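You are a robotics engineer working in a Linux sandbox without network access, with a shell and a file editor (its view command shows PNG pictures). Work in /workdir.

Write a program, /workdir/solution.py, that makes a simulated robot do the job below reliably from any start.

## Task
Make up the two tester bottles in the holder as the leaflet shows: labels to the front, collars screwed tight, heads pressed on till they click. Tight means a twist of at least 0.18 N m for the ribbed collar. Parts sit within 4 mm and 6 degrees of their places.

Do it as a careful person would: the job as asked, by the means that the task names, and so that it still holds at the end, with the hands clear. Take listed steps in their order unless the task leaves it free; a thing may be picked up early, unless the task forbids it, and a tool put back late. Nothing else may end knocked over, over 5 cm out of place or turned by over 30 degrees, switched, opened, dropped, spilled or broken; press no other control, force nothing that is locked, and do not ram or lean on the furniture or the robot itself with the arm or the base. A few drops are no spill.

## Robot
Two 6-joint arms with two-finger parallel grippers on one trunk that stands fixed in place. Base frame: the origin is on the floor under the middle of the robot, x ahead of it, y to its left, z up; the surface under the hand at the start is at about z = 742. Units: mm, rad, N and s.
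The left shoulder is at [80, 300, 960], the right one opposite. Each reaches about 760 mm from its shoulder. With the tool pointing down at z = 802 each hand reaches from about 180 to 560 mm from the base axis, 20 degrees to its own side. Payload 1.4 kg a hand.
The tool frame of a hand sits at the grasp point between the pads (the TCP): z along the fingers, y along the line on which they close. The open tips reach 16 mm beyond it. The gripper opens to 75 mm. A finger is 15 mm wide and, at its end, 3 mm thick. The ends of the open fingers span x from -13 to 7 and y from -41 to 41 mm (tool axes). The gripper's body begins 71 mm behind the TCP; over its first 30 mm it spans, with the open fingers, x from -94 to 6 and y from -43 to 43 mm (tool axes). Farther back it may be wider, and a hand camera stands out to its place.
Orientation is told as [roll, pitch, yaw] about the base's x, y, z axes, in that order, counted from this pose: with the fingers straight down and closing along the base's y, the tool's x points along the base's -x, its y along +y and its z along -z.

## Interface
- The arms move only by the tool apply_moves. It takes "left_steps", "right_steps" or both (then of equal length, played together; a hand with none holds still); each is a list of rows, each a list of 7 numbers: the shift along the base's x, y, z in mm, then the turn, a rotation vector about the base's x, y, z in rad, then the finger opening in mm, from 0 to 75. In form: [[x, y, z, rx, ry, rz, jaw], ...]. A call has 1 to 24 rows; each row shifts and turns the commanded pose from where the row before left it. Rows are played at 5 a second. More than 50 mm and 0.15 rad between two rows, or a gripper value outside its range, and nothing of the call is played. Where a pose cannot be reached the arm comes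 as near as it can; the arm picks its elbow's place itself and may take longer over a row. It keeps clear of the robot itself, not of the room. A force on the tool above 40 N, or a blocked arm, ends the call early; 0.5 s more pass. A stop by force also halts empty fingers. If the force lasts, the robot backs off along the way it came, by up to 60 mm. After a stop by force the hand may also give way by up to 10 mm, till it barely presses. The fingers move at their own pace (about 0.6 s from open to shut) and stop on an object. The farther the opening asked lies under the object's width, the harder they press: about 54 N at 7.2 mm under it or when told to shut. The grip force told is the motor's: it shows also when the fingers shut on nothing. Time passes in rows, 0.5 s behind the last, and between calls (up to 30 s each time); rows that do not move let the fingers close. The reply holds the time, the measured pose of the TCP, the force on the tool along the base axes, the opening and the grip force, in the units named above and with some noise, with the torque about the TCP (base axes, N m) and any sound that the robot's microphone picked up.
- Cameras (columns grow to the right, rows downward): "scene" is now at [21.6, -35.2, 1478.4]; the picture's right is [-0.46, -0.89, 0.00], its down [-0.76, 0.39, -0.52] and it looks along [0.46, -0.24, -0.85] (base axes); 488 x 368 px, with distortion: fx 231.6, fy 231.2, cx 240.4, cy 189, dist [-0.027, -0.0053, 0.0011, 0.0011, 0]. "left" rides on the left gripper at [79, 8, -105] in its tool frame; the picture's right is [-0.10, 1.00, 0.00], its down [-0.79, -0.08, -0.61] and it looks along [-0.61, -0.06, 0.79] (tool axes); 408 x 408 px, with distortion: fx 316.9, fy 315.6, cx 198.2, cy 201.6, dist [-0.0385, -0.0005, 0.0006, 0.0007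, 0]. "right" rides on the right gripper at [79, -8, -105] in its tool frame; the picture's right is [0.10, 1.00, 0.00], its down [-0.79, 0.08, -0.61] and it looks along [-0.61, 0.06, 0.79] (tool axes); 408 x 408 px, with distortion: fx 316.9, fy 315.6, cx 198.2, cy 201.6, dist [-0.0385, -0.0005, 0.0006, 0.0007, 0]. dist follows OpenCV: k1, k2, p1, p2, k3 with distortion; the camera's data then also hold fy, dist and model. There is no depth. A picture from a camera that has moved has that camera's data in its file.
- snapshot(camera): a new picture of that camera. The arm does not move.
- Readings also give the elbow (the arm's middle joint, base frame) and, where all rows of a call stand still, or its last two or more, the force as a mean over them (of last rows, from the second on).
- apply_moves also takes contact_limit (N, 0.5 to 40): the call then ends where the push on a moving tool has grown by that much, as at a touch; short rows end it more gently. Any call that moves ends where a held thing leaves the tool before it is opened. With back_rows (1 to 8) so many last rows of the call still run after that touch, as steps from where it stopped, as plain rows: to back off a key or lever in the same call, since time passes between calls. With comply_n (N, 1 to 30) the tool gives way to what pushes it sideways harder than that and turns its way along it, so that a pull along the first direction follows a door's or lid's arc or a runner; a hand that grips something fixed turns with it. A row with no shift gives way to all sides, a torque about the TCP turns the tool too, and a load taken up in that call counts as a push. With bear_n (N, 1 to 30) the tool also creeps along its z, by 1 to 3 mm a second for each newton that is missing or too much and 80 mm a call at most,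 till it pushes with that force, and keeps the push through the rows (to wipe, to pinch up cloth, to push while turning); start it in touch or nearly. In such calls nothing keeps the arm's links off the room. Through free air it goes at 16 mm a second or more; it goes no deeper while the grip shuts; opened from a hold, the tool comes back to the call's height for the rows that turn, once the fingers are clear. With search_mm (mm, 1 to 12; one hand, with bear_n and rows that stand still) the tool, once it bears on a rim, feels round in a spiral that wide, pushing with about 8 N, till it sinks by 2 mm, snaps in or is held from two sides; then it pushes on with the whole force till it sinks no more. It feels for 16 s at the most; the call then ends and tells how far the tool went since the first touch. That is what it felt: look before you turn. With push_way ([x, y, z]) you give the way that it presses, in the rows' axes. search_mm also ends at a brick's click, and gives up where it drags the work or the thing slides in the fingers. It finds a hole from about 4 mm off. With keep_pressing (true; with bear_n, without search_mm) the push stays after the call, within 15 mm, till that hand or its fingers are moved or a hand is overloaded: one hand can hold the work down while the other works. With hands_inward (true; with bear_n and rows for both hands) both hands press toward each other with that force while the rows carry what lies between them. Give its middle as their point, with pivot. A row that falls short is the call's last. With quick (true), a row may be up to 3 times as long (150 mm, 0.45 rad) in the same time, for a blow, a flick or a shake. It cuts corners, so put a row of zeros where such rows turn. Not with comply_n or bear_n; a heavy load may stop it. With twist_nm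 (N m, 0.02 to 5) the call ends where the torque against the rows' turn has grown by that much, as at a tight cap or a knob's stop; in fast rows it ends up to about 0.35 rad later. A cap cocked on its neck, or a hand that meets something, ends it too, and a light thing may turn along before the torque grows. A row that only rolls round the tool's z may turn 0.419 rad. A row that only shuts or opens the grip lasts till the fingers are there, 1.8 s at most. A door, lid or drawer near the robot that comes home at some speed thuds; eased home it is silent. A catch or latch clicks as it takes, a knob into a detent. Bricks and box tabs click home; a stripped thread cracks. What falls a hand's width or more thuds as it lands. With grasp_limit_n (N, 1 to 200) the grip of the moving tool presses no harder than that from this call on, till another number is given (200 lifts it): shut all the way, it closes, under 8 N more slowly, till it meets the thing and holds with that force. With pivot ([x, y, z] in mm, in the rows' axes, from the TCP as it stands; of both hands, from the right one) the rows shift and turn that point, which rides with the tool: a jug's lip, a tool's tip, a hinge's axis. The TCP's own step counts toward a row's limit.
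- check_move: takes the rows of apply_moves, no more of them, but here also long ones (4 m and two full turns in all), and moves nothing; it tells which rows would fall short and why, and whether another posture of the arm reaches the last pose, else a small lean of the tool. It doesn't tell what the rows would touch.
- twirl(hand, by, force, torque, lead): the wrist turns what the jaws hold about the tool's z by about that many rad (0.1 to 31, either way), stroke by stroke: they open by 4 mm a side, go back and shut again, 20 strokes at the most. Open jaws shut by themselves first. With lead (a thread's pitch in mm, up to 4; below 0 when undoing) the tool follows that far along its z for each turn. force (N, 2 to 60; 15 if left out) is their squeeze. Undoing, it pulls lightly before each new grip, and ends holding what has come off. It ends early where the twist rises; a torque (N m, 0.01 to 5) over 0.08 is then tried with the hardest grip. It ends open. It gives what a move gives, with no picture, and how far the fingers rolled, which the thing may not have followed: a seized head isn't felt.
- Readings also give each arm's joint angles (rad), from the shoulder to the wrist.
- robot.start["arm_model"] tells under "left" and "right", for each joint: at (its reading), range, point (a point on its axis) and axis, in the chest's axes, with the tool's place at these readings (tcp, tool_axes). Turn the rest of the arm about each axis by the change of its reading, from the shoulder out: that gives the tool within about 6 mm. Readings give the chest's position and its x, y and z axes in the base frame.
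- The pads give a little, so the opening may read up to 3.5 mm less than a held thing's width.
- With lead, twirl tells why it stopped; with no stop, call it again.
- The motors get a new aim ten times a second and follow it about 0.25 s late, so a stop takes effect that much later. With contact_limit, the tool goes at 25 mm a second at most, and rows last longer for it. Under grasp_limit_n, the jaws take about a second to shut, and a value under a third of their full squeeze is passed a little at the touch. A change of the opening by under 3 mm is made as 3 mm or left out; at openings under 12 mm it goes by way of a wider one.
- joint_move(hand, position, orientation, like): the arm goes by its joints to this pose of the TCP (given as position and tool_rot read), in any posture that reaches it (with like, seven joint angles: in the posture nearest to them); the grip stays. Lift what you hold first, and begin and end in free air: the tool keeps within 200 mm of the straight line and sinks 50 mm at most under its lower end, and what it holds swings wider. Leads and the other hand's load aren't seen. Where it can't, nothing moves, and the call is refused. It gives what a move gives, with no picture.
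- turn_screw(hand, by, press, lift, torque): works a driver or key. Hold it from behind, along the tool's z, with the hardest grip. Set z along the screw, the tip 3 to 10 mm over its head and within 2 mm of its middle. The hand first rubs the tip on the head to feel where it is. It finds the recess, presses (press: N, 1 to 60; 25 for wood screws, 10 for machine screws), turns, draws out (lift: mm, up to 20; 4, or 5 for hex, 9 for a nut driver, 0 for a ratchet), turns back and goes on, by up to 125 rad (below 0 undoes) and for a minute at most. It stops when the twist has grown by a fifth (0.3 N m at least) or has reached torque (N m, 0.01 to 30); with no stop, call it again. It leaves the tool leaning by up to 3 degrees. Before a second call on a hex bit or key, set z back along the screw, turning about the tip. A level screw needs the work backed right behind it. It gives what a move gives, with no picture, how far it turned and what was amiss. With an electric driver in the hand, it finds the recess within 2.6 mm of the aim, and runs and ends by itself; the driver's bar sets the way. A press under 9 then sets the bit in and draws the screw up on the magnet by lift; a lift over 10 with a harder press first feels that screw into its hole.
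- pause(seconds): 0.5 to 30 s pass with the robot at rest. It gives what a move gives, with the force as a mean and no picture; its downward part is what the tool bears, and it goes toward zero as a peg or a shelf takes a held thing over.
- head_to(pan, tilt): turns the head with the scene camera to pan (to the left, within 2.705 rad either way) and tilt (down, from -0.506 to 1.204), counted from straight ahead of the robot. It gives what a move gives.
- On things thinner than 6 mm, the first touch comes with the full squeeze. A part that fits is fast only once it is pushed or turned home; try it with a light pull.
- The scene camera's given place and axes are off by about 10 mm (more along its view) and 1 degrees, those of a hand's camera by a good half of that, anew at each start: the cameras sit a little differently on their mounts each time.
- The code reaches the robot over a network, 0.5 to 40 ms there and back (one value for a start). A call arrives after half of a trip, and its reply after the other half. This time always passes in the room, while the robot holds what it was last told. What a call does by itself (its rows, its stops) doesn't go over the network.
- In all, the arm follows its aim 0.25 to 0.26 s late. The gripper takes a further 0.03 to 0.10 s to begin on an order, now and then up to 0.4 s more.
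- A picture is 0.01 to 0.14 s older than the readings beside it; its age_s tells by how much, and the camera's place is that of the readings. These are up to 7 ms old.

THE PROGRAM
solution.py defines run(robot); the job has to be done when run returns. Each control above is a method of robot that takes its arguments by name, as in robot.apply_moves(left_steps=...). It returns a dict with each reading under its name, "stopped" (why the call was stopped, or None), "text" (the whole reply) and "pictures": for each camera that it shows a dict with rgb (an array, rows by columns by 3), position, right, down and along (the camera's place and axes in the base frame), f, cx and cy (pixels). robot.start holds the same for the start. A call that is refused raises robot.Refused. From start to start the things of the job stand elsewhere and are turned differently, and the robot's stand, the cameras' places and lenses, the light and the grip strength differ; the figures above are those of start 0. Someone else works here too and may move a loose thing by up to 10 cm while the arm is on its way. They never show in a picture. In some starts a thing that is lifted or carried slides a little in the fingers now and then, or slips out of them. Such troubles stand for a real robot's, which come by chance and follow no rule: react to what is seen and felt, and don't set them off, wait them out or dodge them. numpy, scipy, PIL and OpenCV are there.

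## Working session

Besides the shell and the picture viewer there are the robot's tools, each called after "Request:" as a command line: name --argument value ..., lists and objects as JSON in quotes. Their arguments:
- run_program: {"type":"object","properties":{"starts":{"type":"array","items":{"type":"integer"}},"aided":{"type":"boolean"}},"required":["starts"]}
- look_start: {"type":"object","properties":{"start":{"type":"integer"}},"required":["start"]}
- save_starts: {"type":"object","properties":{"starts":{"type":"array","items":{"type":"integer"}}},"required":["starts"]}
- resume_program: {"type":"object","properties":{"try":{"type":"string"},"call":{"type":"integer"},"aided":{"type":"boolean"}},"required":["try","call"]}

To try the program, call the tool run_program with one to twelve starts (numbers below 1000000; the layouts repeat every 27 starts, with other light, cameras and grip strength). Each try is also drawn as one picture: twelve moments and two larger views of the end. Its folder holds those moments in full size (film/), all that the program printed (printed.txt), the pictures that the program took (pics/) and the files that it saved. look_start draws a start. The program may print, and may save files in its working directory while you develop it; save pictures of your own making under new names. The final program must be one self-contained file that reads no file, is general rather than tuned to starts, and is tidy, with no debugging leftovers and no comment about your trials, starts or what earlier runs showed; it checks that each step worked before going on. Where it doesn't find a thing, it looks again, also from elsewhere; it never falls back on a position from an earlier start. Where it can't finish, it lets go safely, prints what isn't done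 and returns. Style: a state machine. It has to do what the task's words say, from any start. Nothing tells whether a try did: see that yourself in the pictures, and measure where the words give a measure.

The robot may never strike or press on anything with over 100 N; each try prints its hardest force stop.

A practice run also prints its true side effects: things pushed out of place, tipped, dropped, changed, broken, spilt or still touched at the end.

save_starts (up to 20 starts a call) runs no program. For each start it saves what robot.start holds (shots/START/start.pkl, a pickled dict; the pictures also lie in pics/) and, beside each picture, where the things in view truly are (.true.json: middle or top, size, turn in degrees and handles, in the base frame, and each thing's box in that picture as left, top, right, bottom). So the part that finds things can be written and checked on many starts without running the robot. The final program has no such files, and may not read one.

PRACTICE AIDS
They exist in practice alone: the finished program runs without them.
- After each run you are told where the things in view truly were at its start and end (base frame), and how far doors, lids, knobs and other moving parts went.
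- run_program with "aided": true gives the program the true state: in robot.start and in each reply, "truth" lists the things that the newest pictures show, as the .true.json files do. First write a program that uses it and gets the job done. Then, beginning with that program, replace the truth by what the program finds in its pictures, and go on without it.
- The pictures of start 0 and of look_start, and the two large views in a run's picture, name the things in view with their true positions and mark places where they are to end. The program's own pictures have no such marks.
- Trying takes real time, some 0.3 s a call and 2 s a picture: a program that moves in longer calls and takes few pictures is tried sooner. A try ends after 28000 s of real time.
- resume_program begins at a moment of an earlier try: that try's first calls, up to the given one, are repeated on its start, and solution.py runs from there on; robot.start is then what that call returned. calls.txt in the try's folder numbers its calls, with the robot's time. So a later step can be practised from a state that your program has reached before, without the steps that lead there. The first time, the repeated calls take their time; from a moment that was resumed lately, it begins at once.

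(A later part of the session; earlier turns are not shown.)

```bash
cd /workdir && cat > tab.py <<'E'
import json,glob,numpy as np,pickle
for s in list(range(30))+[54,55]:
    L=json.load(open(f'shots/{s}/pics/000_scene.true.json'))['things']
    h=[t for t in L if t['name']=='pump board']
    if not h: print(s,'no pump board',[t['name'] for t in L]); continue
    h=h[0]
    a=np.radians(h['yaw']+90);R=np.array([[np.cos(a),np.sin(a)],[-np.sin(a),np.cos(a)]])
    c=np.array(h['centre'][:2])-R.T@[30,-255]
    d=pickle.load(open(f'shots/{s}/start.pkl','rb'))
    print(s,'H',c.round(),h['foot_top_z'][0],h['yaw']+90,'L',np.round(d['left_position']),'R',np.round(d['right_position']),d['pictures']['scene']['f'],d['pictures']['left']['f'])
    o=''
    for t in sorted(L,key=lambda t:t['name']):
        if t is h or 'yaw' not in t: continue
        p=R@(np.array(t['centre'][:2])-c)
        n=''.join(w[0:2] for w in t['name'].split())
        o+=f" {n}({p[0]:.0f},{p[1]:.0f},{t['centre'][2]-h['foot_top_z'][0]:.0f}|{(t['yaw']-h['yaw']+180)%360-180:.0f}"+(f"/{t['tilt']}" if t['tilt'] else '')+")"
    print('   ',o)
E
python3 tab.py
```

```text
0 H [ 395. -207.] 742.0 -14.0 L [ 307.  299. 1031.] R [ 254. -300. 1030.] 231.6 316.9
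     bobo(27,244,4|0) boho(-2,-0,26|0) grbo(87,212,88|131) grneri(-66,275,11|5/16) pibo(67,295,88|0) pineri(-66,168,11|-144/15) pu(78,-220,113|0) pu(78,-290,113|0) puhe(-23,-279,19|0) puhe(-22,-330,19|0) rico(-10,-177,18|0) rico(-10,-230,18|0)
1 H [467.  -3.] 747.0 -12.0 L [ 309.  301. 1033.] R [ 246. -474. 1034.] 250.3 316.9
     bobo(39,242,4|-5) boho(0,0,26|0) grbo(74,189,88|-5) grneri(-49,255,12|15/19) pibo(83,288,88|-5) pineri(10,227,14|121) pu(79,-219,113|0) pu(78,-290,113|0) puhe(-22,-278,19|0) puhe(-23,-329,19|0) rico(-11,-144,16|81/29) rico(-9,-229,18|0)
2 H [427. -94.] 738.0 -10.0 L [ 308.  300. 1026.] R [ 299. -316. 1026.] 262.8 316.9
     bobo(24,230,4|3) boho(0,-0,26|0) grbo(67,182,88|3) grneri(-42,242,14|25) pibo(78,315,88|-74) pineri(-46,165,14|-63) pu(78,-220,113|0) pu(78,-290,113|0) puhe(-1,-293,17|178/19) puhe(-24,-329,19|0) rico(-10,-177,18|0) rico(-10,-230,18|0)
3 H [445. -88.] 749.0 0.0 L [400. 300. 885.] R [ 399. -301.  884.] 258.3 316.9
     bobo(28,237,4|0) boho(-2,5,26|1) grbo(68,187,88|0) grneri(12,247,14|-114) pibo(68,287,88|0) pineri(-30,181,14|89) pu(78,-220,113|0) puhe(-23,-278,19|0) puhe(-24,-328,19|0) rico(-10,-176,18|0) rico(-10,-228,18|0) tele(306,72,132|0)
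4 H [437.  63.] 742.0 -2.0 L [ 246.  482. 1028.] R [ 399. -300.  884.] 266.6 316.9
     bobo(22,245,4|5) boho(1,0,26|0) grbo(74,172,88|-6) grneri(145,317,6|82) pibo(57,298,88|5) pineri(-1,320,14|79) pu(79,-219,112|0) pu(78,-289,112|0) puhe(-22,-279,19|0) puhe(-22,-329,19|0) rico(9,-152,18|-49) rico(-10,-228,18|0)
5 H [ 421. -175.] 748.0 -9.0 L [398. 301. 885.] R [ 399. -299.  884.] 256.5 316.9
     bobo(27,245,4|0) boho(-1,0,26|0) grbo(67,195,88|0) pibo(66,295,88|0) pineri(-61,279,12|-113/20) pu(78,-220,113|0) pu(78,-290,113|0) puhe(-23,-280,19|0) puhe(-22,-329,19|0) rico(-11,-177,18|0) rico(-11,-229,18|0) tele(325,-68,133|7)
6 H [480. -51.] 745.0 -14.0 L [ 307.  300. 1032.] R [ 226. -491. 1031.] 265.3 316.9
     bobo(18,235,4|-2) grbo(57,183,88|-2) grneri(-66,302,12|178/23) pibo(60,283,88|-2) pineri(8,244,14|-4) pu(78,-219,113|0) pu(78,-289,113|0) puhe(-23,-279,19|0) puhe(-23,-329,19|0) rico(-21,-181,18|175) rico(-10,-229,18|0)
7 H [ 399. -197.] 734.0 -14.0 L [ 306.  300. 1022.] R [ 280. -422. 1022.] 273.3 316.9
     bobo(40,247,4|-6) boho(-1,0,26|0) grbo(74,193,88|-6) grneri(-37,315,13|122/25) pibo(85,293,88|-6) pineri(-1,180,14|30) pu(78,-220,113|0) pu(78,-290,113|0) puhe(-9,-281,19|21) puhe(-23,-329,19|0) rico(-10,-177,18|0) rico(-10,-229,18|0)
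8 H [458. -90.] 740.0 -4.0 L [ 308.  300. 1028.] R [ 293. -264. 1028.] 211.4 316.9
     bobo(15,246,4|2) boho(-7,0,26|2) grbo(70,194,88|18) grneri(-68,260,13|8/27) pibo(53,297,88|2) pineri(-68,188,12|-92/22) pu(78,-220,112|0) puhe(-22,-279,19|0) puhe(-23,-329,19|0) rico(4,-175,18|118) rico(-10,-229,18|0)
9 H [467.  39.] 744.0 -2.0 L [ 262.  458. 1031.] R [ 258. -463. 1030.] 260.4 316.9
     bobo(34,245,4|0) grbo(53,190,88|110) grneri(15,320,14|8) pibo(74,295,88|0) pineri(143,168,6|-41) pu(78,-220,113|0) pu(77,-290,113|0) puhe(-23,-278,19|0) puhe(-23,-328,19|0) rico(10,-168,18|-67) rico(-10,-228,18|0)
10 H [415. 180.] 743.0 15.0 L [ 200.  519. 1032.] R [ 400. -301.  884.] 213.3 316.9
     bobo(18,244,4|-4) grbo(54,191,88|-4) grneri(-5,288,14|-31) pibo(73,281,88|-87) pineri(141,204,6|-63) pu(79,-220,113|0) pu(79,-290,113|0) puhe(-23,-278,19|0) puhe(-23,-329,19|0) rico(-9,-177,18|0) rico(-10,-229,18|0)
11 H [455. -30.] 733.0 6.0 L [ 283.  430. 1019.] R [ 233. -490. 1021.] 254.7 316.9
     bobo(23,260,4|0) grbo(51,182,88|132) pibo(46,259,88|63) pineri(-44,180,14|54) pu(78,-221,112|0) pu(79,-290,112|0) puhe(-23,-280,19|0) puhe(16,-328,19|145) rico(-9,-177,18|0) rico(-10,-230,18|0)
12 H [420. 118.] 736.0 17.0 L [ 311.  243. 1024.] R [ 400. -300.  884.] 227.5 316.9
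     bobo(103,240,4|-15) boho(33,2,26|-6) grbo(128,181,88|-15) grneri(10,247,11|88/17) pibo(176,306,88|-22) pineri(83,224,14|-22) pu(78,-220,113|0) pu(78,-290,113|0) puhe(-23,-278,19|0) puhe(-23,-329,19|0) rico(9,-168,18|161) rico(-10,-228,18|0)
13 H [434.  24.] 733.0 10.0 L [ 262.   78. 1021.] R [ 260. -466. 1021.] 238.2 316.9
     bobo(22,244,4|-4) boho(-1,0,26|0) grbo(58,191,88|-4) grneri(-14,311,14|41) pibo(78,274,88|-1) pineri(-6,235,14|59) pu(78,-220,113|0) pu(79,-290,113|0) puhe(-23,-279,19|0) puhe(-23,-329,19|0) rico(-10,-177,18|0) rico(-10,-230,18|0)
14 H [431.  56.] 738.0 9.0 L [ 251.  469. 1025.] R [ 267. -451. 1023.] 245.6 316.9
     bobo(33,244,4|7) grbo(79,199,88|7) grneri(-19,320,14|-20) pibo(86,290,88|-88) pineri(20,195,14|-142) pu(79,-220,112|0) pu(78,-291,112|0) puhe(0,-271,19|-4) puhe(-23,-329,19|0) rico(-9,-177,18|0) rico(-9,-229,18|0)
15 H [ 501. -124.] 746.0 -6.0 L [ 307.  300. 1033.] R [ 205. -516. 1033.] 244.1 316.9
     bobo(35,239,4|-7) grbo(69,186,88|-7) grneri(-66,291,6|152) pibo(66,303,88|-55) pineri(-22,235,14|72) pu(78,-220,113|0) pu(78,-290,113|0) puhe(-23,-280,19|0) puhe(-23,-329,19|0) rico(-24,-153,18|-72) rico(-10,-229,18|0)
16 H [ 413. -117.] 739.0 -11.0 L [ 308.  300. 1028.] R [ 289. -269. 1028.] 250.7 316.9
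     bobo(34,245,4|0) boho(2,0,26|0) grbo(59,176,88|94) grneri(-56,315,11|157/17) pibo(74,294,88|0) pineri(-7,205,14|0) pu(78,-220,113|0) pu(79,-290,113|0) puhe(-22,-278,19|0) puhe(-23,-328,19|0) rico(-9,-177,18|0) rico(-10,-229,18|0)
17 H [454. -90.] 736.0 2.0 L [ 308.  299. 1025.] R [ 289. -269. 1024.] 269.8 316.9
     bobo(47,248,4|-2) boho(9,4,26|-2) grbo(95,173,88|8) grneri(155,293,6|-4) pibo(87,296,88|-2) pineri(-50,225,11|-102/14) pu(78,-220,113|0) pu(78,-290,113|0) puhe(-23,-279,19|0) puhe(-23,-329,19|0) rico(-10,-177,18|0) rico(-10,-229,18|0)
18 H [520.  20.] 746.0 -3.0 L [399. 302. 885.] R [ 399. -301.  885.] 216.4 316.9
     bobo(30,247,4|-2) boho(1,-0,26|0) grbo(68,196,88|-2) grneri(-8,331,14|-170) pibo(71,296,88|-2) pineri(4,178,14|150) pu(78,-220,113|0) pu(78,-291,113|0) puhe(-23,-279,19|0) puhe(-23,-329,19|0) rico(-26,-144,16|86/28) rico(-28,-211,18|-86)
19 no pump board ['green bottle', 'green neck ring', 'pump', 'pink bottle', 'pink neck ring', 'pump', 'ribbed collar', 'pump head', 'ribbed collar', 'pump head', 'bottle board']
20 H [439. -40.] 740.0 -10.0 L [ 307.  299. 1029.] R [ 312. -241. 1029.] 220.7 316.9
     bobo(30,258,4|3) boho(1,-0,26|0) grbo(72,196,88|-31) grneri(-38,308,14|-20) pibo(84,306,88|-59) pineri(-45,200,14|-74) pu(78,-220,113|0) pu(78,-290,113|0) puhe(-24,-279,19|0) puhe(-24,-329,19|0) rico(-10,-177,18|0) rico(-10,-229,18|0)
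21 H [433.  99.] 747.0 3.0 L [399. 299. 885.] R [ 399. -301.  884.] 227.1 316.9
     bobo(31,246,4|0) boho(0,-0,26|0) grbo(71,195,88|0) grneri(6,303,14|54) pibo(78,334,88|-33) pineri(-5,175,14|148) pu(78,-219,113|0) pu(78,-290,113|0) puhe(-23,-278,19|0) puhe(-23,-328,19|0) rico(-10,-177,18|0) rico(-10,-229,18|0) tele(347,66,133|0)
22 H [ 474. -123.] 742.0 -13.0 L [ 308.  299. 1030.] R [ 321. -229. 1030.] 244.1 316.9
     bobo(28,244,4|0) boho(-1,-0,26|0) grbo(49,189,88|-93) grneri(-59,289,12|173/22) pibo(52,279,88|-120) pineri(-48,232,14|-94) pu(77,-220,113|0) pu(78,-290,113|0) puhe(-23,-280,19|0) puhe(-23,-330,19|0) rico(-16,-145,16|-35/29) rico(-11,-230,18|0)
23 H [437. 118.] 731.0 13.0 L [ 308.  247. 1020.] R [ 399. -300.  884.] 224.6 316.9
     bobo(22,238,4|-7) boho(2,-0,26|0) grbo(55,183,88|-7) grneri(-41,335,12|147/21) pibo(59,323,88|-164) pineri(52,244,14|81) pu(78,-220,113|0) pu(77,-290,113|0) puhe(-23,-279,19|0) puhe(-23,-329,19|0) rico(-9,-176,18|0) rico(-10,-228,18|0)
24 no pump board ['green bottle', 'green neck ring', 'pump', 'pink bottle', 'pink neck ring', 'pump', 'ribbed collar', 'pump head', 'ribbed collar', 'pump head', 'bottle board', 'bottle holder']
25 H [512.  35.] 744.0 1.0 L [ 260.  460. 1030.] R [ 399. -300.  884.] 261.2 316.9
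     bobo(7,245,4|-8) boho(1,-0,26|0) grbo(26,190,88|92) grneri(-5,324,14|-167) pibo(54,290,88|-8) pineri(-54,207,14|115) pu(79,-221,112|0) pu(78,-291,112|0) puhe(-22,-279,19|0) puhe(-23,-329,19|0) rico(-10,-177,18|0) rico(-10,-229,18|0)
26 H [ 437. -125.] 750.0 -14.0 L [400. 300. 885.] R [ 234. -606.  885.] 211.6 316.9
     bobo(30,245,4|0) boho(0,0,26|0) grbo(70,195,88|0) grneri(-63,283,10|-173/15) pibo(72,309,88|71) pineri(-32,218,14|-67) pu(78,-219,112|0) pu(78,-289,112|0) puhe(-24,-279,19|0) puhe(-21,-350,19|165) rico(-30,-161,18|105) rico(-10,-229,18|0)
27 H [ 395. -207.] 735.0 -14.0 L [ 307.  299. 1023.] R [ 271. -287. 1023.] 216.2 316.9
     bobo(27,244,4|0) boho(-2,-0,26|0) grbo(87,212,88|131) grneri(-66,275,10|5/16) pibo(67,295,88|0) pineri(-66,168,10|-144/15) pu(78,-220,112|0) pu(78,-290,112|0) puhe(-23,-279,19|0) puhe(-22,-330,19|0) rico(-10,-177,18|0) rico(-10,-230,18|0)
28 H [467.  -3.] 743.0 -12.0 L [ 274.  445. 1029.] R [ 294. -161. 1032.] 215.5 316.9
     boho(0,0,26|0) grbo(74,189,88|-5) grneri(-49,255,12|15/19) pibo(83,288,88|-5) pineri(10,227,14|121) pu(79,-219,113|0) puhe(-22,-278,19|0) puhe(-23,-329,19|0) rico(-11,-144,17|81/29) rico(-9,-229,18|0)
29 H [427. -94.] 747.0 -10.0 L [ 308.  300. 1033.] R [ 200. -515. 1034.] 223.6 316.9
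     bobo(24,230,4|3) grbo(67,182,88|3) grneri(-42,242,14|25) pibo(78,315,88|-74) pineri(-46,165,14|-63) pu(78,-220,113|0) pu(78,-290,113|0) puhe(-1,-293,17|178/19) puhe(-24,-329,19|0) rico(-10,-177,18|0) rico(-10,-230,18|0)
54 H [ 395. -207.] 746.0 -14.0 L [ 307.  300. 1033.] R [ 272. -286. 1034.] 239.2 316.9
     bobo(27,244,4|0) boho(-1,-1,26|0) grbo(87,212,88|131) grneri(-66,275,10|5/16) pibo(67,295,88|0) pineri(-66,168,10|-144/15) pu(78,-220,112|0) pu(78,-290,112|0) puhe(-23,-279,19|0) puhe(-22,-330,19|0) rico(-10,-177,18|0) rico(-10,-230,18|0)
55 H [468.  -3.] 733.0 -12.0 L [ 273.  445. 1019.] R [ 298. -154. 1022.] 265.0 316.9
     boho(-1,0,26|0) grbo(73,189,88|-5) grneri(-50,255,12|15/19) pibo(82,288,88|-5) pineri(9,227,14|121) pu(78,-219,113|0) pu(77,-290,113|0) puhe(-23,-279,19|0) puhe(-24,-329,19|0) rico(-12,-144,17|81/29) rico(-10,-229,18|0)
```

```bash
mkdir -p /workdir/dev && cd /workdir/dev && cat > kin.py <<'E'
import numpy as np
import cv2
from scipy.spatial.transform import Rotation

DOWN = np.diag([-1.0, 1.0, -1.0])
SIDE = {"left": 1.0, "right": -1.0}
UP = np.array([0.0, 0.0, 1.0])
JOINT_RANGE = np.array([[-2.583, 3.019], [-1.536, 2.059], [0.035, 3.054],
                        [-1.536, 1.536], [0.035, 3.107], [-2.059, 2.059]])


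def rot(vector):
    return Rotation.from_rotvec(vector).as_matrix()


def rotvec(matrix):
    return Rotation.from_matrix(matrix).as_rotvec()


def rot_z(a):
    return rot([0, 0, a])


def unit(v):
    v = np.asarray(v, float)
    return v / np.linalg.norm(v)


def tool_axes(yaw, lean=0.0, roll=0.0):
    return rot_z(yaw) @ rot([0, -lean, 0]) @ rot_z(roll) @ DOWN


def ik(hand, p, R):
    s = SIDE[hand]
    w = np.asarray(p, float) - 44.4 * R[:, 0] - 166.2 * R[:, 2] - [60, 300 * s, 960]
    az = np.arctan2(w[1], w[0])
    Rl = rot_z(-az) @ R
    z = Rl[:, 2]
    pitch = np.arctan2(z[0], z[2]) % (2 * np.pi)
    swing = np.arcsin(np.clip(z[1], -1, 1))
    r = np.hypot(w[0], w[1]) - 20 - 74 * np.sin(pitch)
    h = w[2] - 74 * np.cos(pitch)
    c = (r * r + h * h - 264.0 ** 2 - 252.2 ** 2) / (2 * 264.0 * 252.2)
    if abs(c) > 1:
        return None
    bend = np.arccos(c)
    q2 = np.arctan2(r, h) - np.arctan2(252.2 * np.sin(bend), 264.0 + 252.2 * c)
    q3 = bend + 0.2402
    x = (rot([0, pitch - np.pi, 0]) @ rot([swing, 0, 0])).T @ Rl[:, 0]
    roll = np.arctan2(-x[1], -x[0])
    return np.array([-s * az, q2, q3, pitch - q2 - q3, np.pi / 2 + s * swing, s * roll])


def margin(hand, p, R):
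    q = ik(hand, p, R)
    if q is None:
        return -1.0
    return min(np.min(q - JOINT_RANGE[:, 0]), np.min(JOINT_RANGE[:, 1] - q), q[2] - 0.45)
E
cat > t_ik.py <<'E'
from kin import *
import pickle
for s in (0,1,3,10,13,26):
    d=pickle.load(open(f'../shots/{s}/start.pkl','rb'))
    for h in SIDE:
        R=Rotation.from_euler('xyz',d[h+'_tool_rot']).as_matrix()@DOWN
        print(s,h,(ik(h,d[h+'_position'],R)-np.delete(d[h+'_joint angles'],2)).round(4), (R.T@(d['pictures'][h]['position']-d[h+'_position'])).round(2), (R.T@d['pictures'][h]['along']).round(4))
E
python3 t_ik.py
```

```text
0 left [-0.0004  0.0022 -0.0021 -0.0005 -0.0002  0.0006] [  79.83    6.54 -104.67] [-0.6095 -0.0602  0.7905]
0 right [ 0.0002  0.0019 -0.0006 -0.0017 -0.0002 -0.0018] [  78.75   -8.06 -105.01] [-0.6089  0.0585  0.7911]
1 left [ 0.001   0.0011 -0.0026  0.0001 -0.0002 -0.001 ] [  80.09    6.55 -104.79] [-0.6097 -0.0583  0.7905]
1 right [ 0.0018  0.0031 -0.0011  0.0002  0.001  -0.0002] [  79.07   -8.21 -104.96] [-0.6096  0.0605  0.7903]
3 left [ 0.0002  0.0038 -0.0023  0.0011 -0.0002  0.0002] [  80.09    6.75 -104.68] [-0.6098 -0.0596  0.7904]
3 right [ 0.0004  0.0024 -0.003   0.0002  0.0008  0.0004] [  79.01   -8.36 -105.43] [-0.609   0.0605  0.7909]
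10 left [ 0.0006  0.0001 -0.0002  0.0001  0.0002  0.0016] [  79.69    6.96 -104.28] [-0.6083 -0.0596  0.7915]
10 right [ 0.0007  0.0028 -0.0033  0.0021 -0.0002  0.0007] [  79.07   -8.22 -105.27] [-0.6092  0.0605  0.7908]
13 left [-0.0016  0.0012 -0.0021  0.0006  0.001   0.0004] [  79.82    6.53 -104.45] [-0.61   -0.0601  0.7902]
13 right [ 0.0006  0.003  -0.0023  0.0003 -0.0009  0.0016] [  78.79   -8.11 -105.12] [-0.6095  0.0589  0.7906]
26 left [ 0.0001  0.0009 -0.0017  0.0004  0.0008 -0.0009] [  79.78    6.53 -104.58] [-0.6087 -0.06    0.7911]
26 right [ 0.0017  0.0025 -0.0021  0.0001 -0.0003  0.0016] [  78.8    -8.26 -105.13] [-0.609   0.0597  0.7909]
```

```bash
cd /workdir/dev && cat > exlib.py <<'E'
import pickle, os, time
CAM = {"left": np.array([79.8, 6.6, -104.7]), "right": np.array([78.9, -8.2, -105.1])}
class Ex:
    def __init__(self, robot):
        self.robot = robot
        self.last = robot.start
        self.jaw = {"left": 75.0, "right": 75.0}
        self.log = []
        self.cmd = {h: self.pose(h) for h in SIDE}
    def pose(self, h):
        return np.array(self.last[h + "_position"], float), Rotation.from_euler("xyz", self.last[h + "_tool_rot"]).as_matrix() @ DOWN
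    def go(self, h, p, R, jaw=None, step=40, hold=2, quiet=False, **kw):
        if jaw is not None: self.jaw[h] = jaw
        p0, R0 = self.cmd[h]
        d = np.asarray(p, float) - p0; w = rotvec(R @ R0.T)
        n = max(1, int(np.ceil(max(np.linalg.norm(d) / step, np.linalg.norm(w) / 0.13))))
        rows = [list(map(float, [*(d / n), *(w / n), self.jaw[h]]))] * n + [[0, 0, 0, 0, 0, 0, self.jaw[h]]] * hold
        while rows:
            self.last = self.robot.apply_moves(**{h + "_steps": rows[:24]}, **kw); rows = rows[24:]
            if self.last["stopped"]: break
        self.cmd[h] = (np.asarray(p, float), R)
        p1, R1 = self.pose(h)
        if self.last["stopped"]: self.cmd[h] = (p1, R1)
        if not quiet: print("go", h, np.round(p), "err", (p1 - p).round(1), np.degrees(rotvec(R1 @ R.T)).round(2), "m", round(margin(h, p, R), 2), "F", self.last[h + "_contact_force"], self.last[h+"_finger_gap"], self.last["stopped"], list(self.last["pictures"]))
        return self.last
    def snap(self, cam, tag=""):
        r = self.robot.snapshot(camera=cam)
        self.log.append(dict(tag=tag, cam=cam, reply=r, last={k: v for k, v in self.last.items() if k != "pictures"}))
        return r["pictures"][cam]
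    def view(self, h, target, dist, yaw, dip, roll=0.0):
        R = tool_axes(yaw, np.radians(52.3) - dip, roll)
        along = R @ np.array([-0.61, -0.06 * SIDE[h], 0.79])
        return np.asarray(target, float) - dist * along - R @ CAM[h], R
    def save(self):
        pickle.dump(dict(start=self.robot.start, log=self.log), open("log.pkl", "wb"))
E
cat > e1.py <<'E'
def run(robot):
    print(os.getcwd(), [m for m in dir(robot) if not m.startswith('_')])
    e = Ex(robot)
    try:
        h = "right"
        r = e.go(h, [330, -300, 1000], DOWN)
        print(r["text"])
        e.go("left", [300, 330, 1000], DOWN)
        e.go(h, [400, -200, 1050], tool_axes(0.3, 0.6))
        for y, z in ((-16, 890), ):
            e.go(h, *e.view(h, [751, y, z+60], 330, 0.1, 0.3)); e.snap(h, "leaf")
        print(e.log[-1]["reply"]["text"], e.log[-1]["reply"].keys())
        for y, z, yaw in ((-130, 1000, -0.1), (-30, 1000, 0.1), (60, 1000, 0.4), (60, 890, 0.5), (-30, 890, 0.15), (-130, 890, -0.1)):
            e.go(h, *e.view(h, [751, y, z - 80], 190, yaw, 0.4)); e.snap(h, "leaf")
        e.go(h, [450, -100, 950], tool_axes(0.3, 0.4))
        e.go(h, *e.view(h, [470, -83, 760], 280, 0.2, 0.9)); e.snap(h, "holder")
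        e.go(h, *e.view(h, [460, -83, 760], 230, 0.2, 1.3)); e.snap(h, "holder")
        e.go(h, *e.view(h, [450, -290, 760], 200, 0.0, 0.6)); e.snap(h, "collar")
        e.go(h, *e.view(h, [440, -390, 760], 200, 0.0, 0.6)); e.snap(h, "head")
        e.go(h, *e.view(h, [523, -340, 830], 300, 0.0, 0.2)); e.snap(h, "pump")
        e.go(h, *e.view(h, [523, -340, 900], 190, 0.0, 0.1)); e.snap(h, "pump")
        e.go(h, *e.view(h, [540, -340, 910], 220, 0.0, 0.7)); e.snap(h, "pump")
        h = "left"
        e.go(h, *e.view(h, [513, 150, 820], 330, -0.3, 0.5)); e.snap(h, "bottle")
        e.go(h, *e.view(h, [513, 150, 870], 200, -0.1, 0.1)); e.snap(h, "bottle")
        e.go(h, *e.view(h, [525, 150, 890], 220, -0.1, 0.8)); e.snap(h, "bottle")
        e.go(h, *e.view(h, [440, 130, 800], 260, -0.3, 0.7))
        e.go(h, *e.view(h, [450, 130, 760], 220, -0.3, 0.7)); e.snap(h, "ring")
    finally:
        e.save()
E
cat kin.py exlib.py e1.py > ../solution.py
```

```text
(no output)
```

Request:
run_program --starts '[3]' --aided true

```text
start 3: the program ran to its end; ended at 34 s after 41 calls; force stops 0; side effects: none; picture: runs/004_start3/film.png
truly, at the start (base frame, mm): green bottle middle [513.0, 99.0, 837.0], turned -90.0 degrees; green neck ring middle [457.0, 159.0, 763.0], turned 156.0 degrees; pump middle [523.0, -308.0, 862.0], turned -90.0 degrees; pink bottle middle [513.0, 199.0, 837.0], turned -90.0 degrees; pink neck ring middle [415.0, 93.0, 763.0], turned -1.0 degrees; ribbed collar middle [435.0, -264.0, 767.0], turned -90.0 degrees; pump head middle [422.0, -366.0, 768.0], turned -90.0 degrees; ribbed collar middle [435.0, -316.0, 767.0], turned -90.0 degrees; pump head middle [421.0, -416.0, 768.0], turned -90.0 degrees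; pump board middle [475.0, -343.0, 833.0], turned -90.0 degrees; bottle board middle [473.0, 149.0, 753.0], turned -90.0 degrees; bottle holder middle [443.0, -83.0, 775.0], turned -89.0 degrees; orange towel middle [667.0, 377.0, 775.0], its own corners [[717.0, 260.0, 750.0], [622.0, 385.0, 752.0], [707.0, 418.0, 786.0], [704.0, 301.0, 791.0]], 17% lying open; teal t-shirt middle [704.0, -541.0, 777.0], its own corners (two of the hem, then the upper outer ends) [[768.0, -558.0, 750.0], [737.0, -471.0, 750.0], [706.0, -445.0, 750.0], [750.0, -622.0, 750.0]], the middle of its top edge [604.0, -523.0, 751.0], 20% lying open; tester leaflet middle [751.0, -16.0, 881.0], turned -90.0 degrees
truly, at the end (base frame, mm): green bottle middle [513.0, 99.0, 837.0], turned -90.0 degrees; green neck ring middle [457.0, 159.0, 763.0], turned 156.0 degrees; pump middle [523.0, -308.0, 862.0], turned -90.0 degrees; pink bottle middle [513.0, 199.0, 837.0], turned -90.0 degrees; pink neck ring middle [415.0, 93.0, 763.0], turned -1.0 degrees; pump middle [522.0, -378.0, 862.0], turned -90.0 degrees; ribbed collar middle [435.0, -264.0, 767.0], turned -90.0 degrees; pump head middle [422.0, -366.0, 768.0], turned -90.0 degrees; ribbed collar middle [435.0, -316.0, 767.0], turned -90.0 degrees; pump head middle [421.0, -416.0, 768.0], turned -90.0 degrees; bottle board middle [473.0, 149.0, 753.0], turned -90.0 degrees; pump board middle [475.0, -343.0, 833.0], turned -90.0 degrees; bottle holder middle [443.0, -83.0, 775.0], turned -89.0 degrees; orange towel middle [667.0, 377.0, 775.0], its own corners [[717.0, 260.0, 750.0], [622.0, 385.0, 752.0], [707.0, 418.0, 786.0], [704.0, 301.0, 791.0]], 17% lying open; tester leaflet middle [751.0, -16.0, 881.0], turned -90.0 degrees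; teal t-shirt middle [704.0, -541.0, 777.0], its own corners (two of the hem, then the upper outer ends) [[768.0, -558.0, 750.0], [737.0, -471.0, 750.0], [706.0, -445.0, 750.0], [750.0, -622.0, 750.0]], the middle of its top edge [604.0, -523.0, 751.0], 20% lying open
-2.3 -0.6  0.4] [ 0.29 -0.17  0.  ] m 0.14 F [2.1, 0.5, -0.2] 75.0 None []
go right [ 400 -200 1050] err [-0.7  0.2 -1.9] [0.27 0.26 0.05] m 0.61 F [1.5, 0.8, 1.6] 75.0 None []
go right [ 563.  -46. 1007.] err [-7.9 -4.2  2.6] [-0.06 -0.31  0.74] m -1.0 F [-2.8, -2.2, -0.8] 75.0 None []
taken dict_keys(['stopped', 'text', 'taken', 'truth', 'pictures'])
go right [ 697. -128.  941.] err [-139.2   74.4   66.5] [ 0.02 -5.75 11.79] m -1.0 F [-1.2, -0.2, -0.4] 75.0 None []
go right [697. -39. 941.] err [-140.5  -12.3   63.1] [ 0.45 -5.5   0.77] m -1.0 F [0.9, 1.2, 0.3] 75.0 None []
go right [702.  36. 941.] err [-145.9  -83.5   65.2] [  1.5   -5.74 -15.66] m -1.0 F [-0.8, -0.4, -0.5] 75.0 None []
go right [705.  31. 831.] err [-145.9  -86.1   60.2] [  2.01  -5.27 -15.63] m -1.0 F [3.1, 2.0, -0.5] 75.0 None []
go right [698. -41. 831.] err [-146.9  -85.1   60.5] [ -0.14  -5.65 -15.21] m -1.0 F [3.9, 2.5, 0.4] 75.0 None []
go right [ 697. -128.  831.] err [-146.   -84.2   60.7] [ -1.36  -5.36 -15.12] m -1.0 F [3.2, 1.2, -1.3] 75.0 None []
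go right [ 450 -100  950] err [-145.1  -84.7   60.5] [ -0.48  -6.15 -15.  ] m 0.64 F [0.8, 1.0, 1.6] 75.0 None []
go right [ 380. -110.  875.] err [-146.3  -84.1   60.9] [ -6.89  -7.19 -13.16] m 0.47 F [-1.2, -2.3, -1.9] 75.0 None []
go right [434. -94. 854.] err [-147.3  -84.1   61.1] [-11.11  -8.22  -9.35] m -1.0 F [-3.0, -1.1, -0.3] 75.0 None []
go right [ 393. -294.  797.] err [-138.4  -37.4   74.6] [ -6.03   3.75 -11.98] m 0.87 F [2.0, 0.5, 0.7] 75.0 None []
go right [ 383. -394.  797.] err [-129.3   58.    75. ] [ -6.01   3.97 -11.91] m 0.9 F [2.7, 0.3, 0.5] 75.0 None []
go right [ 358. -350.  862.] err [-104.6   14.    10.4] [ -3.56  26.79 -12.98] m 0.45 F [2.5, 0.3, 0.5] 75.0 None []
go right [ 465. -343.  904.] err [-103.9   16.1   10.2] [ -2.07  26.45 -13.06] m 0.83 F [2.0, -0.6, -0.6] 75.0 None []
go right [ 471. -345.  965.] err [-103.8   18.     2.4] [-8.92 22.5  -9.79] m 0.33 F [-3.1, -0.6, -1.3] 75.0 None []
go left [351. 214. 914.] err [1.1 1.2 2.8] [-0.24  0.12 -0.23] m 0.9 F [0.5, -1.4, 1.1] 75.0 None []
go left [446. 162. 876.] err [0.5 1.4 0.1] [ 0.16 -0.03 -0.12] m 0.8 F [0.0, 0.8, 0.7] 75.0 None []
go left [464. 163. 953.] err [ 1.3 -0.4  0.3] [-0.14 -0.23  0.1 ] m 0.17 F [-5.0, 1.8, -1.8] 75.0 None []
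go left [349. 168. 882.] err [-0.2 -3.4 -0.1] [0.03 0.1  0.17] m 0.79 F [-0.1, 0.1, -0.1] 75.0 None []
go left [387. 156. 816.] err [-1.  -0.4 -0.8] [ 0.16 -0.06  0.15] m 0.99 F [-2.2, 0.8, -0.3] 75.0 None []
```

```bash
cd /workdir; head -c 2500 runs/004_start3/printed.txt; ls runs/004_start3 runs/004_start3/pics runs/004_start3/film; head -20 runs/004_start3/calls.txt | cut -c1-300; cat > dev/mont.py <<'E'
import sys,glob
from PIL import Image, ImageDraw
def mont(files,out,cols=4,scale=1):
    ims=[Image.open(f).convert('RGB') for f in files]
    W=max(i.size[0] for i in ims);H=max(i.size[1] for i in ims)
    W=int(W*scale);H=int(H*scale)
    rows=(len(ims)+cols-1)//cols
    m=Image.new('RGB',(W*min(cols,len(ims)),H*rows))
    for i,(f,im) in enumerate(zip(files,ims)):
        if 'left' in f or 'right' in f: im=im.rotate(180)
        im=im.resize((int(im.size[0]*scale),int(im.size[1]*scale)),Image.BICUBIC)
        ImageDraw.Draw(im).text((3,3),f.split('/')[-1],fill=(255,255,0))
        m.paste(im,((i%cols)*W,(i//cols)*H))
    m.save(out)
if __name__=='__main__':
    mont(sys.argv[3:],'/tmp/m.png',int(sys.argv[1]),float(sys.argv[2]))
E
python3 dev/mont.py 5 1 runs/004_start3/pics/*t.png
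```

```text
/workdir/runs/004_start3 ['Refused', 'start']
go right [ 330 -300 1000] err [-0.3  1.2 -1.6] [-0.23 -0.    0.23] m 0.13 F [0.2, -1.1, -0.9] 75.0 None []
clock: 1.7
left_position: [399.9, 300.5, 884.8]
left_tool_rot: [0.003, -0.005, -0.002]
left_contact_force: [0.1, -0.4, 0.4]
left_mean force: [-0.27, 0.02, 0.43]
left_moment: [0.01, 0.0, -0.01]
left_finger_gap: 75.0
left_finger_force: 0.0
left_joint angles: [0.0, 0.471, 0.0, 1.618, 1.045, 1.574, -0.002]
left_elbow: [200.0, 299.9, 1195.0]
right_position: [329.7, -298.8, 998.4]
right_tool_rot: [-0.004, 0.0, 0.004]
right_contact_force: [0.2, -1.1, -0.9]
right_mean force: [-0.19, 0.0, -1.32]
right_moment: [-0.01, 0.01, 0.04]
right_finger_gap: 75.0
right_finger_force: 0.0
right_joint angles: [0.005, 0.159, 0.0, 1.58, 1.401, 1.574, 0.002]
right_elbow: [122.1, -299.7, 1221.1]
right joints allow a turn about the tool's z of: [2.094, -2.094]
chest position: [-0.1, 0.0, 960.1]
chest axes: [[1.0, 0.0, 0.0], [0.0, 1.0, 0.0], [0.0, 0.0, 1.0]]
head pan, tilt: [-0.08, 1.004]
go left [ 300  330 1000] err [-2.3 -0.6  0.4] [ 0.29 -0.17  0.  ] m 0.14 F [2.1, 0.5, -0.2] 75.0 None []
go right [ 400 -200 1050] err [-0.7  0.2 -1.9] [0.27 0.26 0.05] m 0.61 F [1.5, 0.8, 1.6] 75.0 None []
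go right [ 563.  -46. 1007.] err [-7.9 -4.2  2.6] [-0.06 -0.31  0.74] m -1.0 F [-2.8, -2.2, -0.8] 75.0 None []
taken dict_keys(['stopped', 'text', 'taken', 'truth', 'pictures'])
go right [ 697. -128.  941.] err [-139.2   74.4   66.5] [ 0.02 -5.75 11.79] m -1.0 F [-1.2, -0.2, -0.4] 75.0 None []
go right [697. -39. 941.] err [-140.5  -12.3   63.1] [ 0.45 -5.5   0.77] m -1.0 F [0.9, 1.2, 0.3] 75.0 None []
go right [702.  36. 941.] err [-145.9  -83.5   65.2] [  1.5   -5.74 -15.66] m -1.0 F [-0.8, -0.4, -0.5] 75.0 None []
go right [705.  31. 831.] err [-145.9  -86.1   60.2] [  2.01  -5.27 -15.63] m -1.0 F [3.1, 2.0, -0.5] 75.0 None []
go right [698. -41. 831.] err [-146.9  -85.1   60.5] [ -0.14  -5.65 -15.21] m -1.0 F [3.9, 2.5, 0.4] 75.0 None []
go right [ 697. -128.  831.] err [-146.   -84.2   60.7] [ -1.36  -5.36 -15.12] m -1.0 F [3.2, 1.2, -1.3] 75.0 None []
go right [ 450 -100  950] err [-145.1  -84.7   60.5] [ -0.48  -6.15 -15.  ] m 0.64 F [0.8, 1.0, 1.6] 75.0 None []
go right [ 380. -110.  875.] err [-146.3  -84.1   60.9] [ -6.89  -7.19 -13.16] m 0.47 F [-1.2, -2.3, -1.9] 75.0 None []
go right [434. -94. 854.] err [-147.3  -84.1   61.1] [-11.11  -8.22  -9.35] m -1.0 F [-3.0, -1.1, -0.3] 75.0 None []
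go right [ 393. -294.  797.] err [-138.4  -37.4runs/004_start3:
calls.txt
film
film.png
log.pkl
pics
printed.txt
solution.py

runs/004_start3/film:
00_0s.png
01_6s.png
02_6s.png
03_11s.png
04_16s.png
05_16s.png
06_22s.png
07_22s.png
08_27s.png
09_33s.png
10_33s.png
11_34s.png

runs/004_start3/pics:
000_left.json
000_left.png
000_right.json
000_right.png
000_scene.json
000_scene.png
006_right.json
006_right.png
008_right.json
008_right.png
010_right.json
010_right.png
012_right.json
012_right.png
015_right.json
015_right.png
017_right.json
017_right.png
019_right.json
019_right.png
023_right.json
023_right.png
025_right.json
025_right.png
027_right.json
027_right.png
030_right.json
030_right.png
032_right.json
032_right.png
034_right.json
034_right.png
036_right.json
036_right.png
039_left.json
039_left.png
041_left.json
041_left.png
043_left.json
043_left.png
047_left.json
047_left.png
1 1.7 s apply_moves
2 3.4 s apply_moves
3 5.5 s apply_moves
4 7.3 s apply_moves
5 7.3 s snapshot
6 8.0 s apply_moves
7 8.0 s snapshot
8 8.7 s apply_moves
9 8.7 s snapshot
10 9.4 s apply_moves
11 9.4 s snapshot
12 10.9 s apply_moves
13 10.9 s snapshot
14 12.4 s apply_moves
15 12.4 s snapshot
16 14.0 s apply_moves
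17 14.0 s snapshot
18 16.3 s apply_moves
19 18.0 s apply_moves
20 18.0 s snapshot
```

View /tmp/m.png

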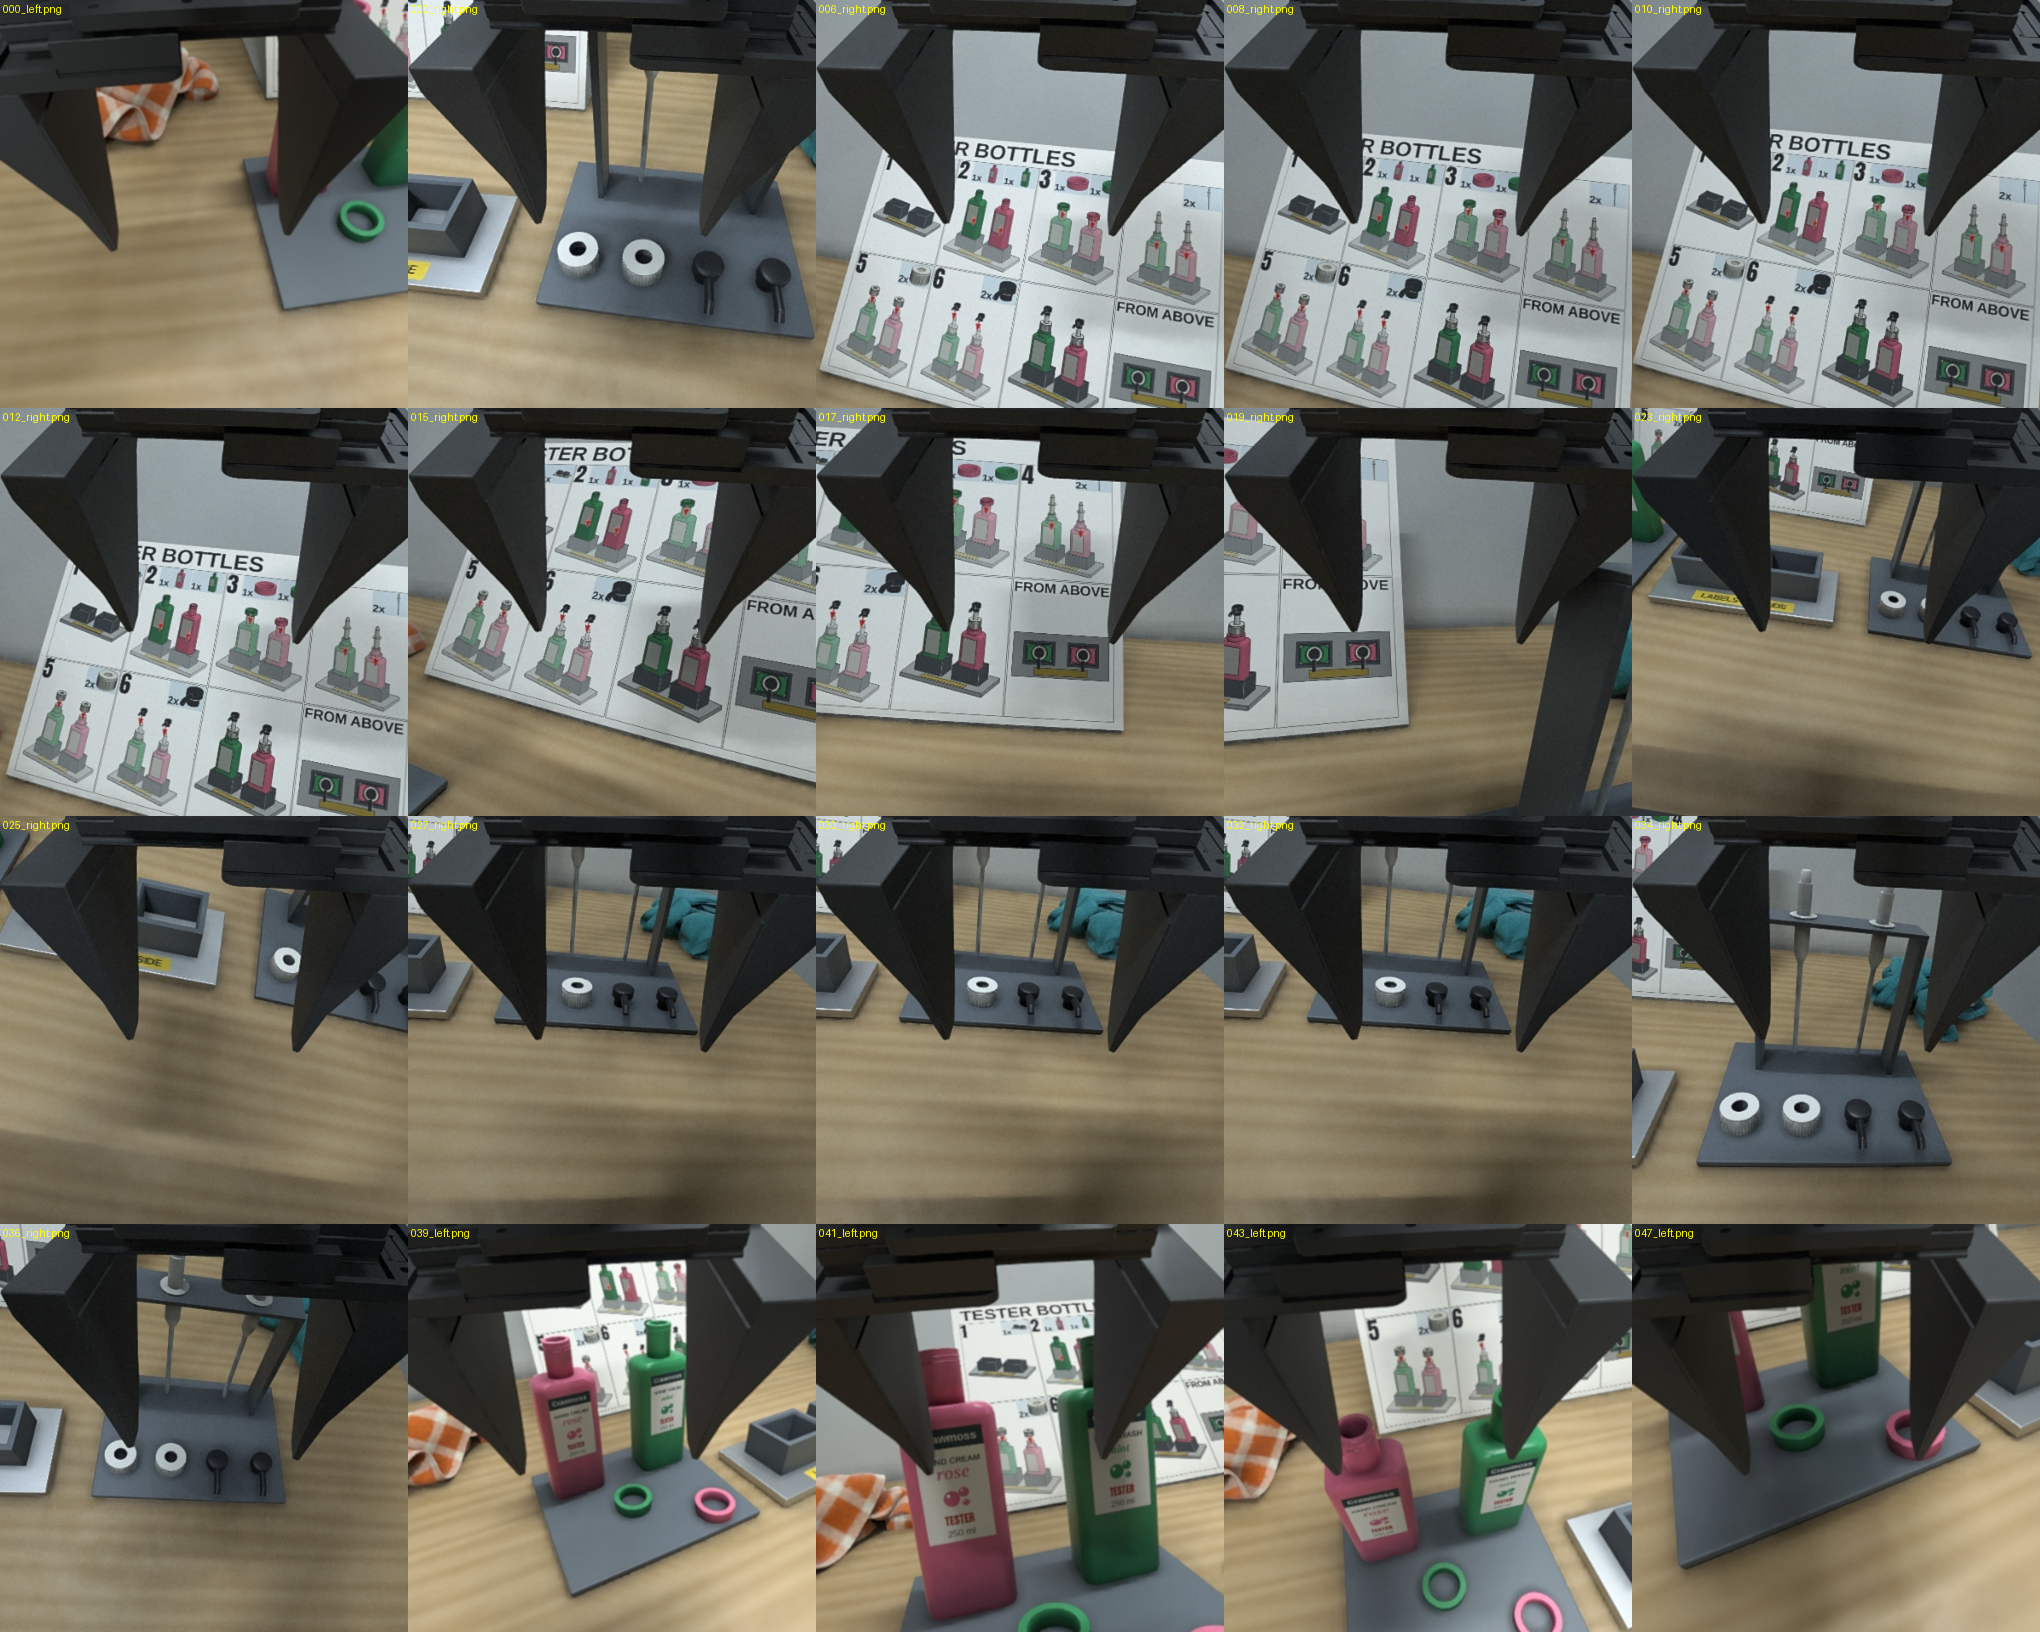

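View /workdir/runs/004_start3/film.png

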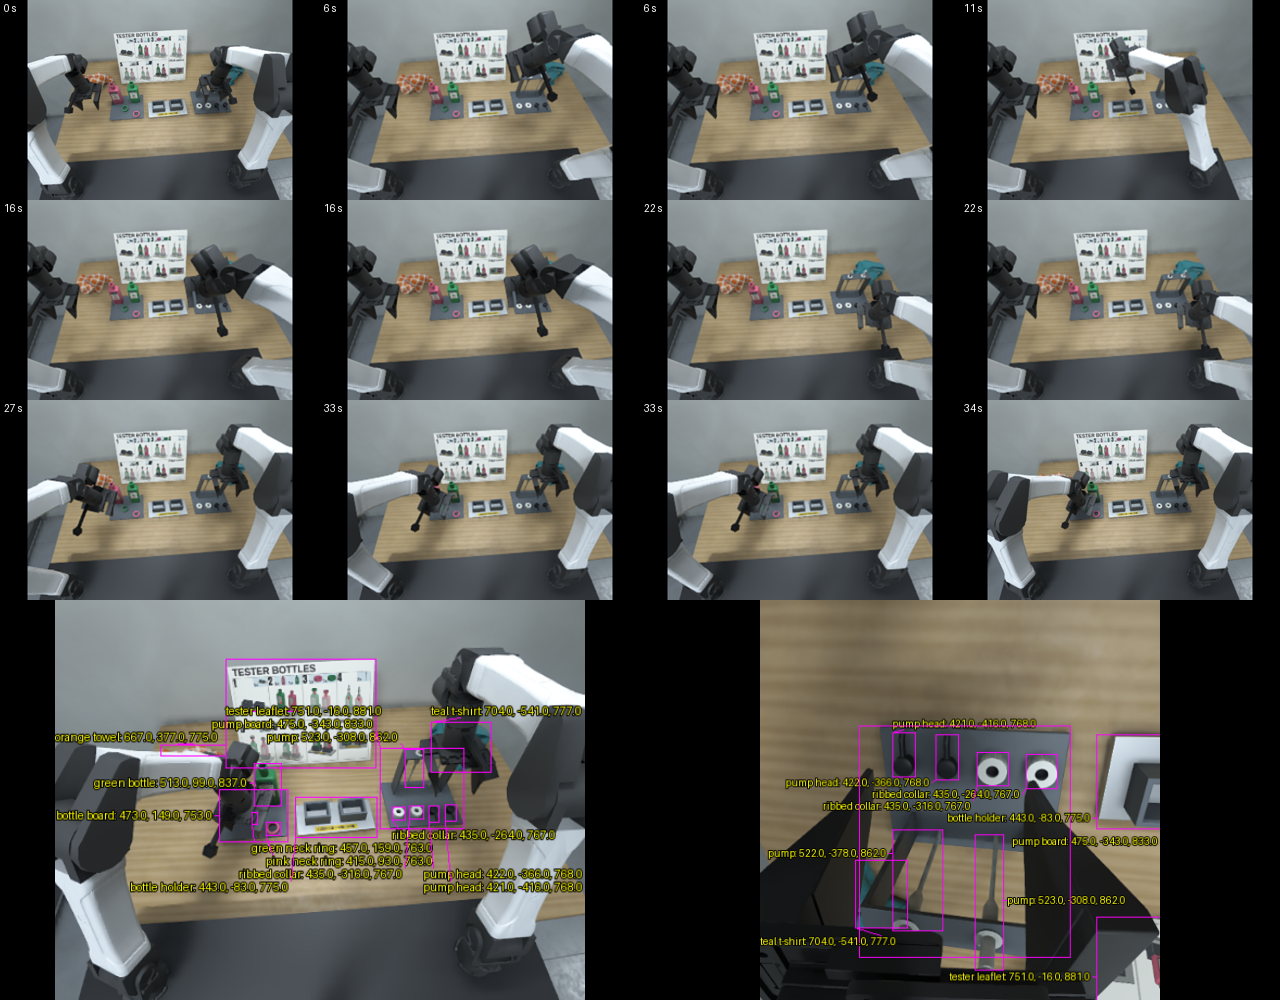

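```bash
cd /workdir && python3 -c "
from PIL import Image
a=Image.open('runs/004_start3/pics/012_right.png').rotate(180).crop((0,130,408,408)).resize((1632,1112),Image.LANCZOS)
b=Image.open('runs/004_start3/pics/017_right.png').rotate(180).crop((0,150,310,300)).resize((1632,790),Image.LANCZOS)
m=Image.new('RGB',(1632,1902));m.paste(a,(0,0));m.paste(b,(0,1112));m.resize((1300,1515),Image.LANCZOS).save('/tmp/c.png')
import cv2,numpy as np
T=[]
for s in range(27):
    im=cv2.imread(f'shots/{s}/pics/000_scene.png')
    T.append(cv2.resize(im[10:190,130:350],None,fx=1.3,fy=1.3))
T.append(T[0]*0)
cv2.imwrite('/tmp/m.png',np.vstack([np.hstack(T[i*7:i*7+7]) for i in range(4)]))
"
```

```text
(no output)
```

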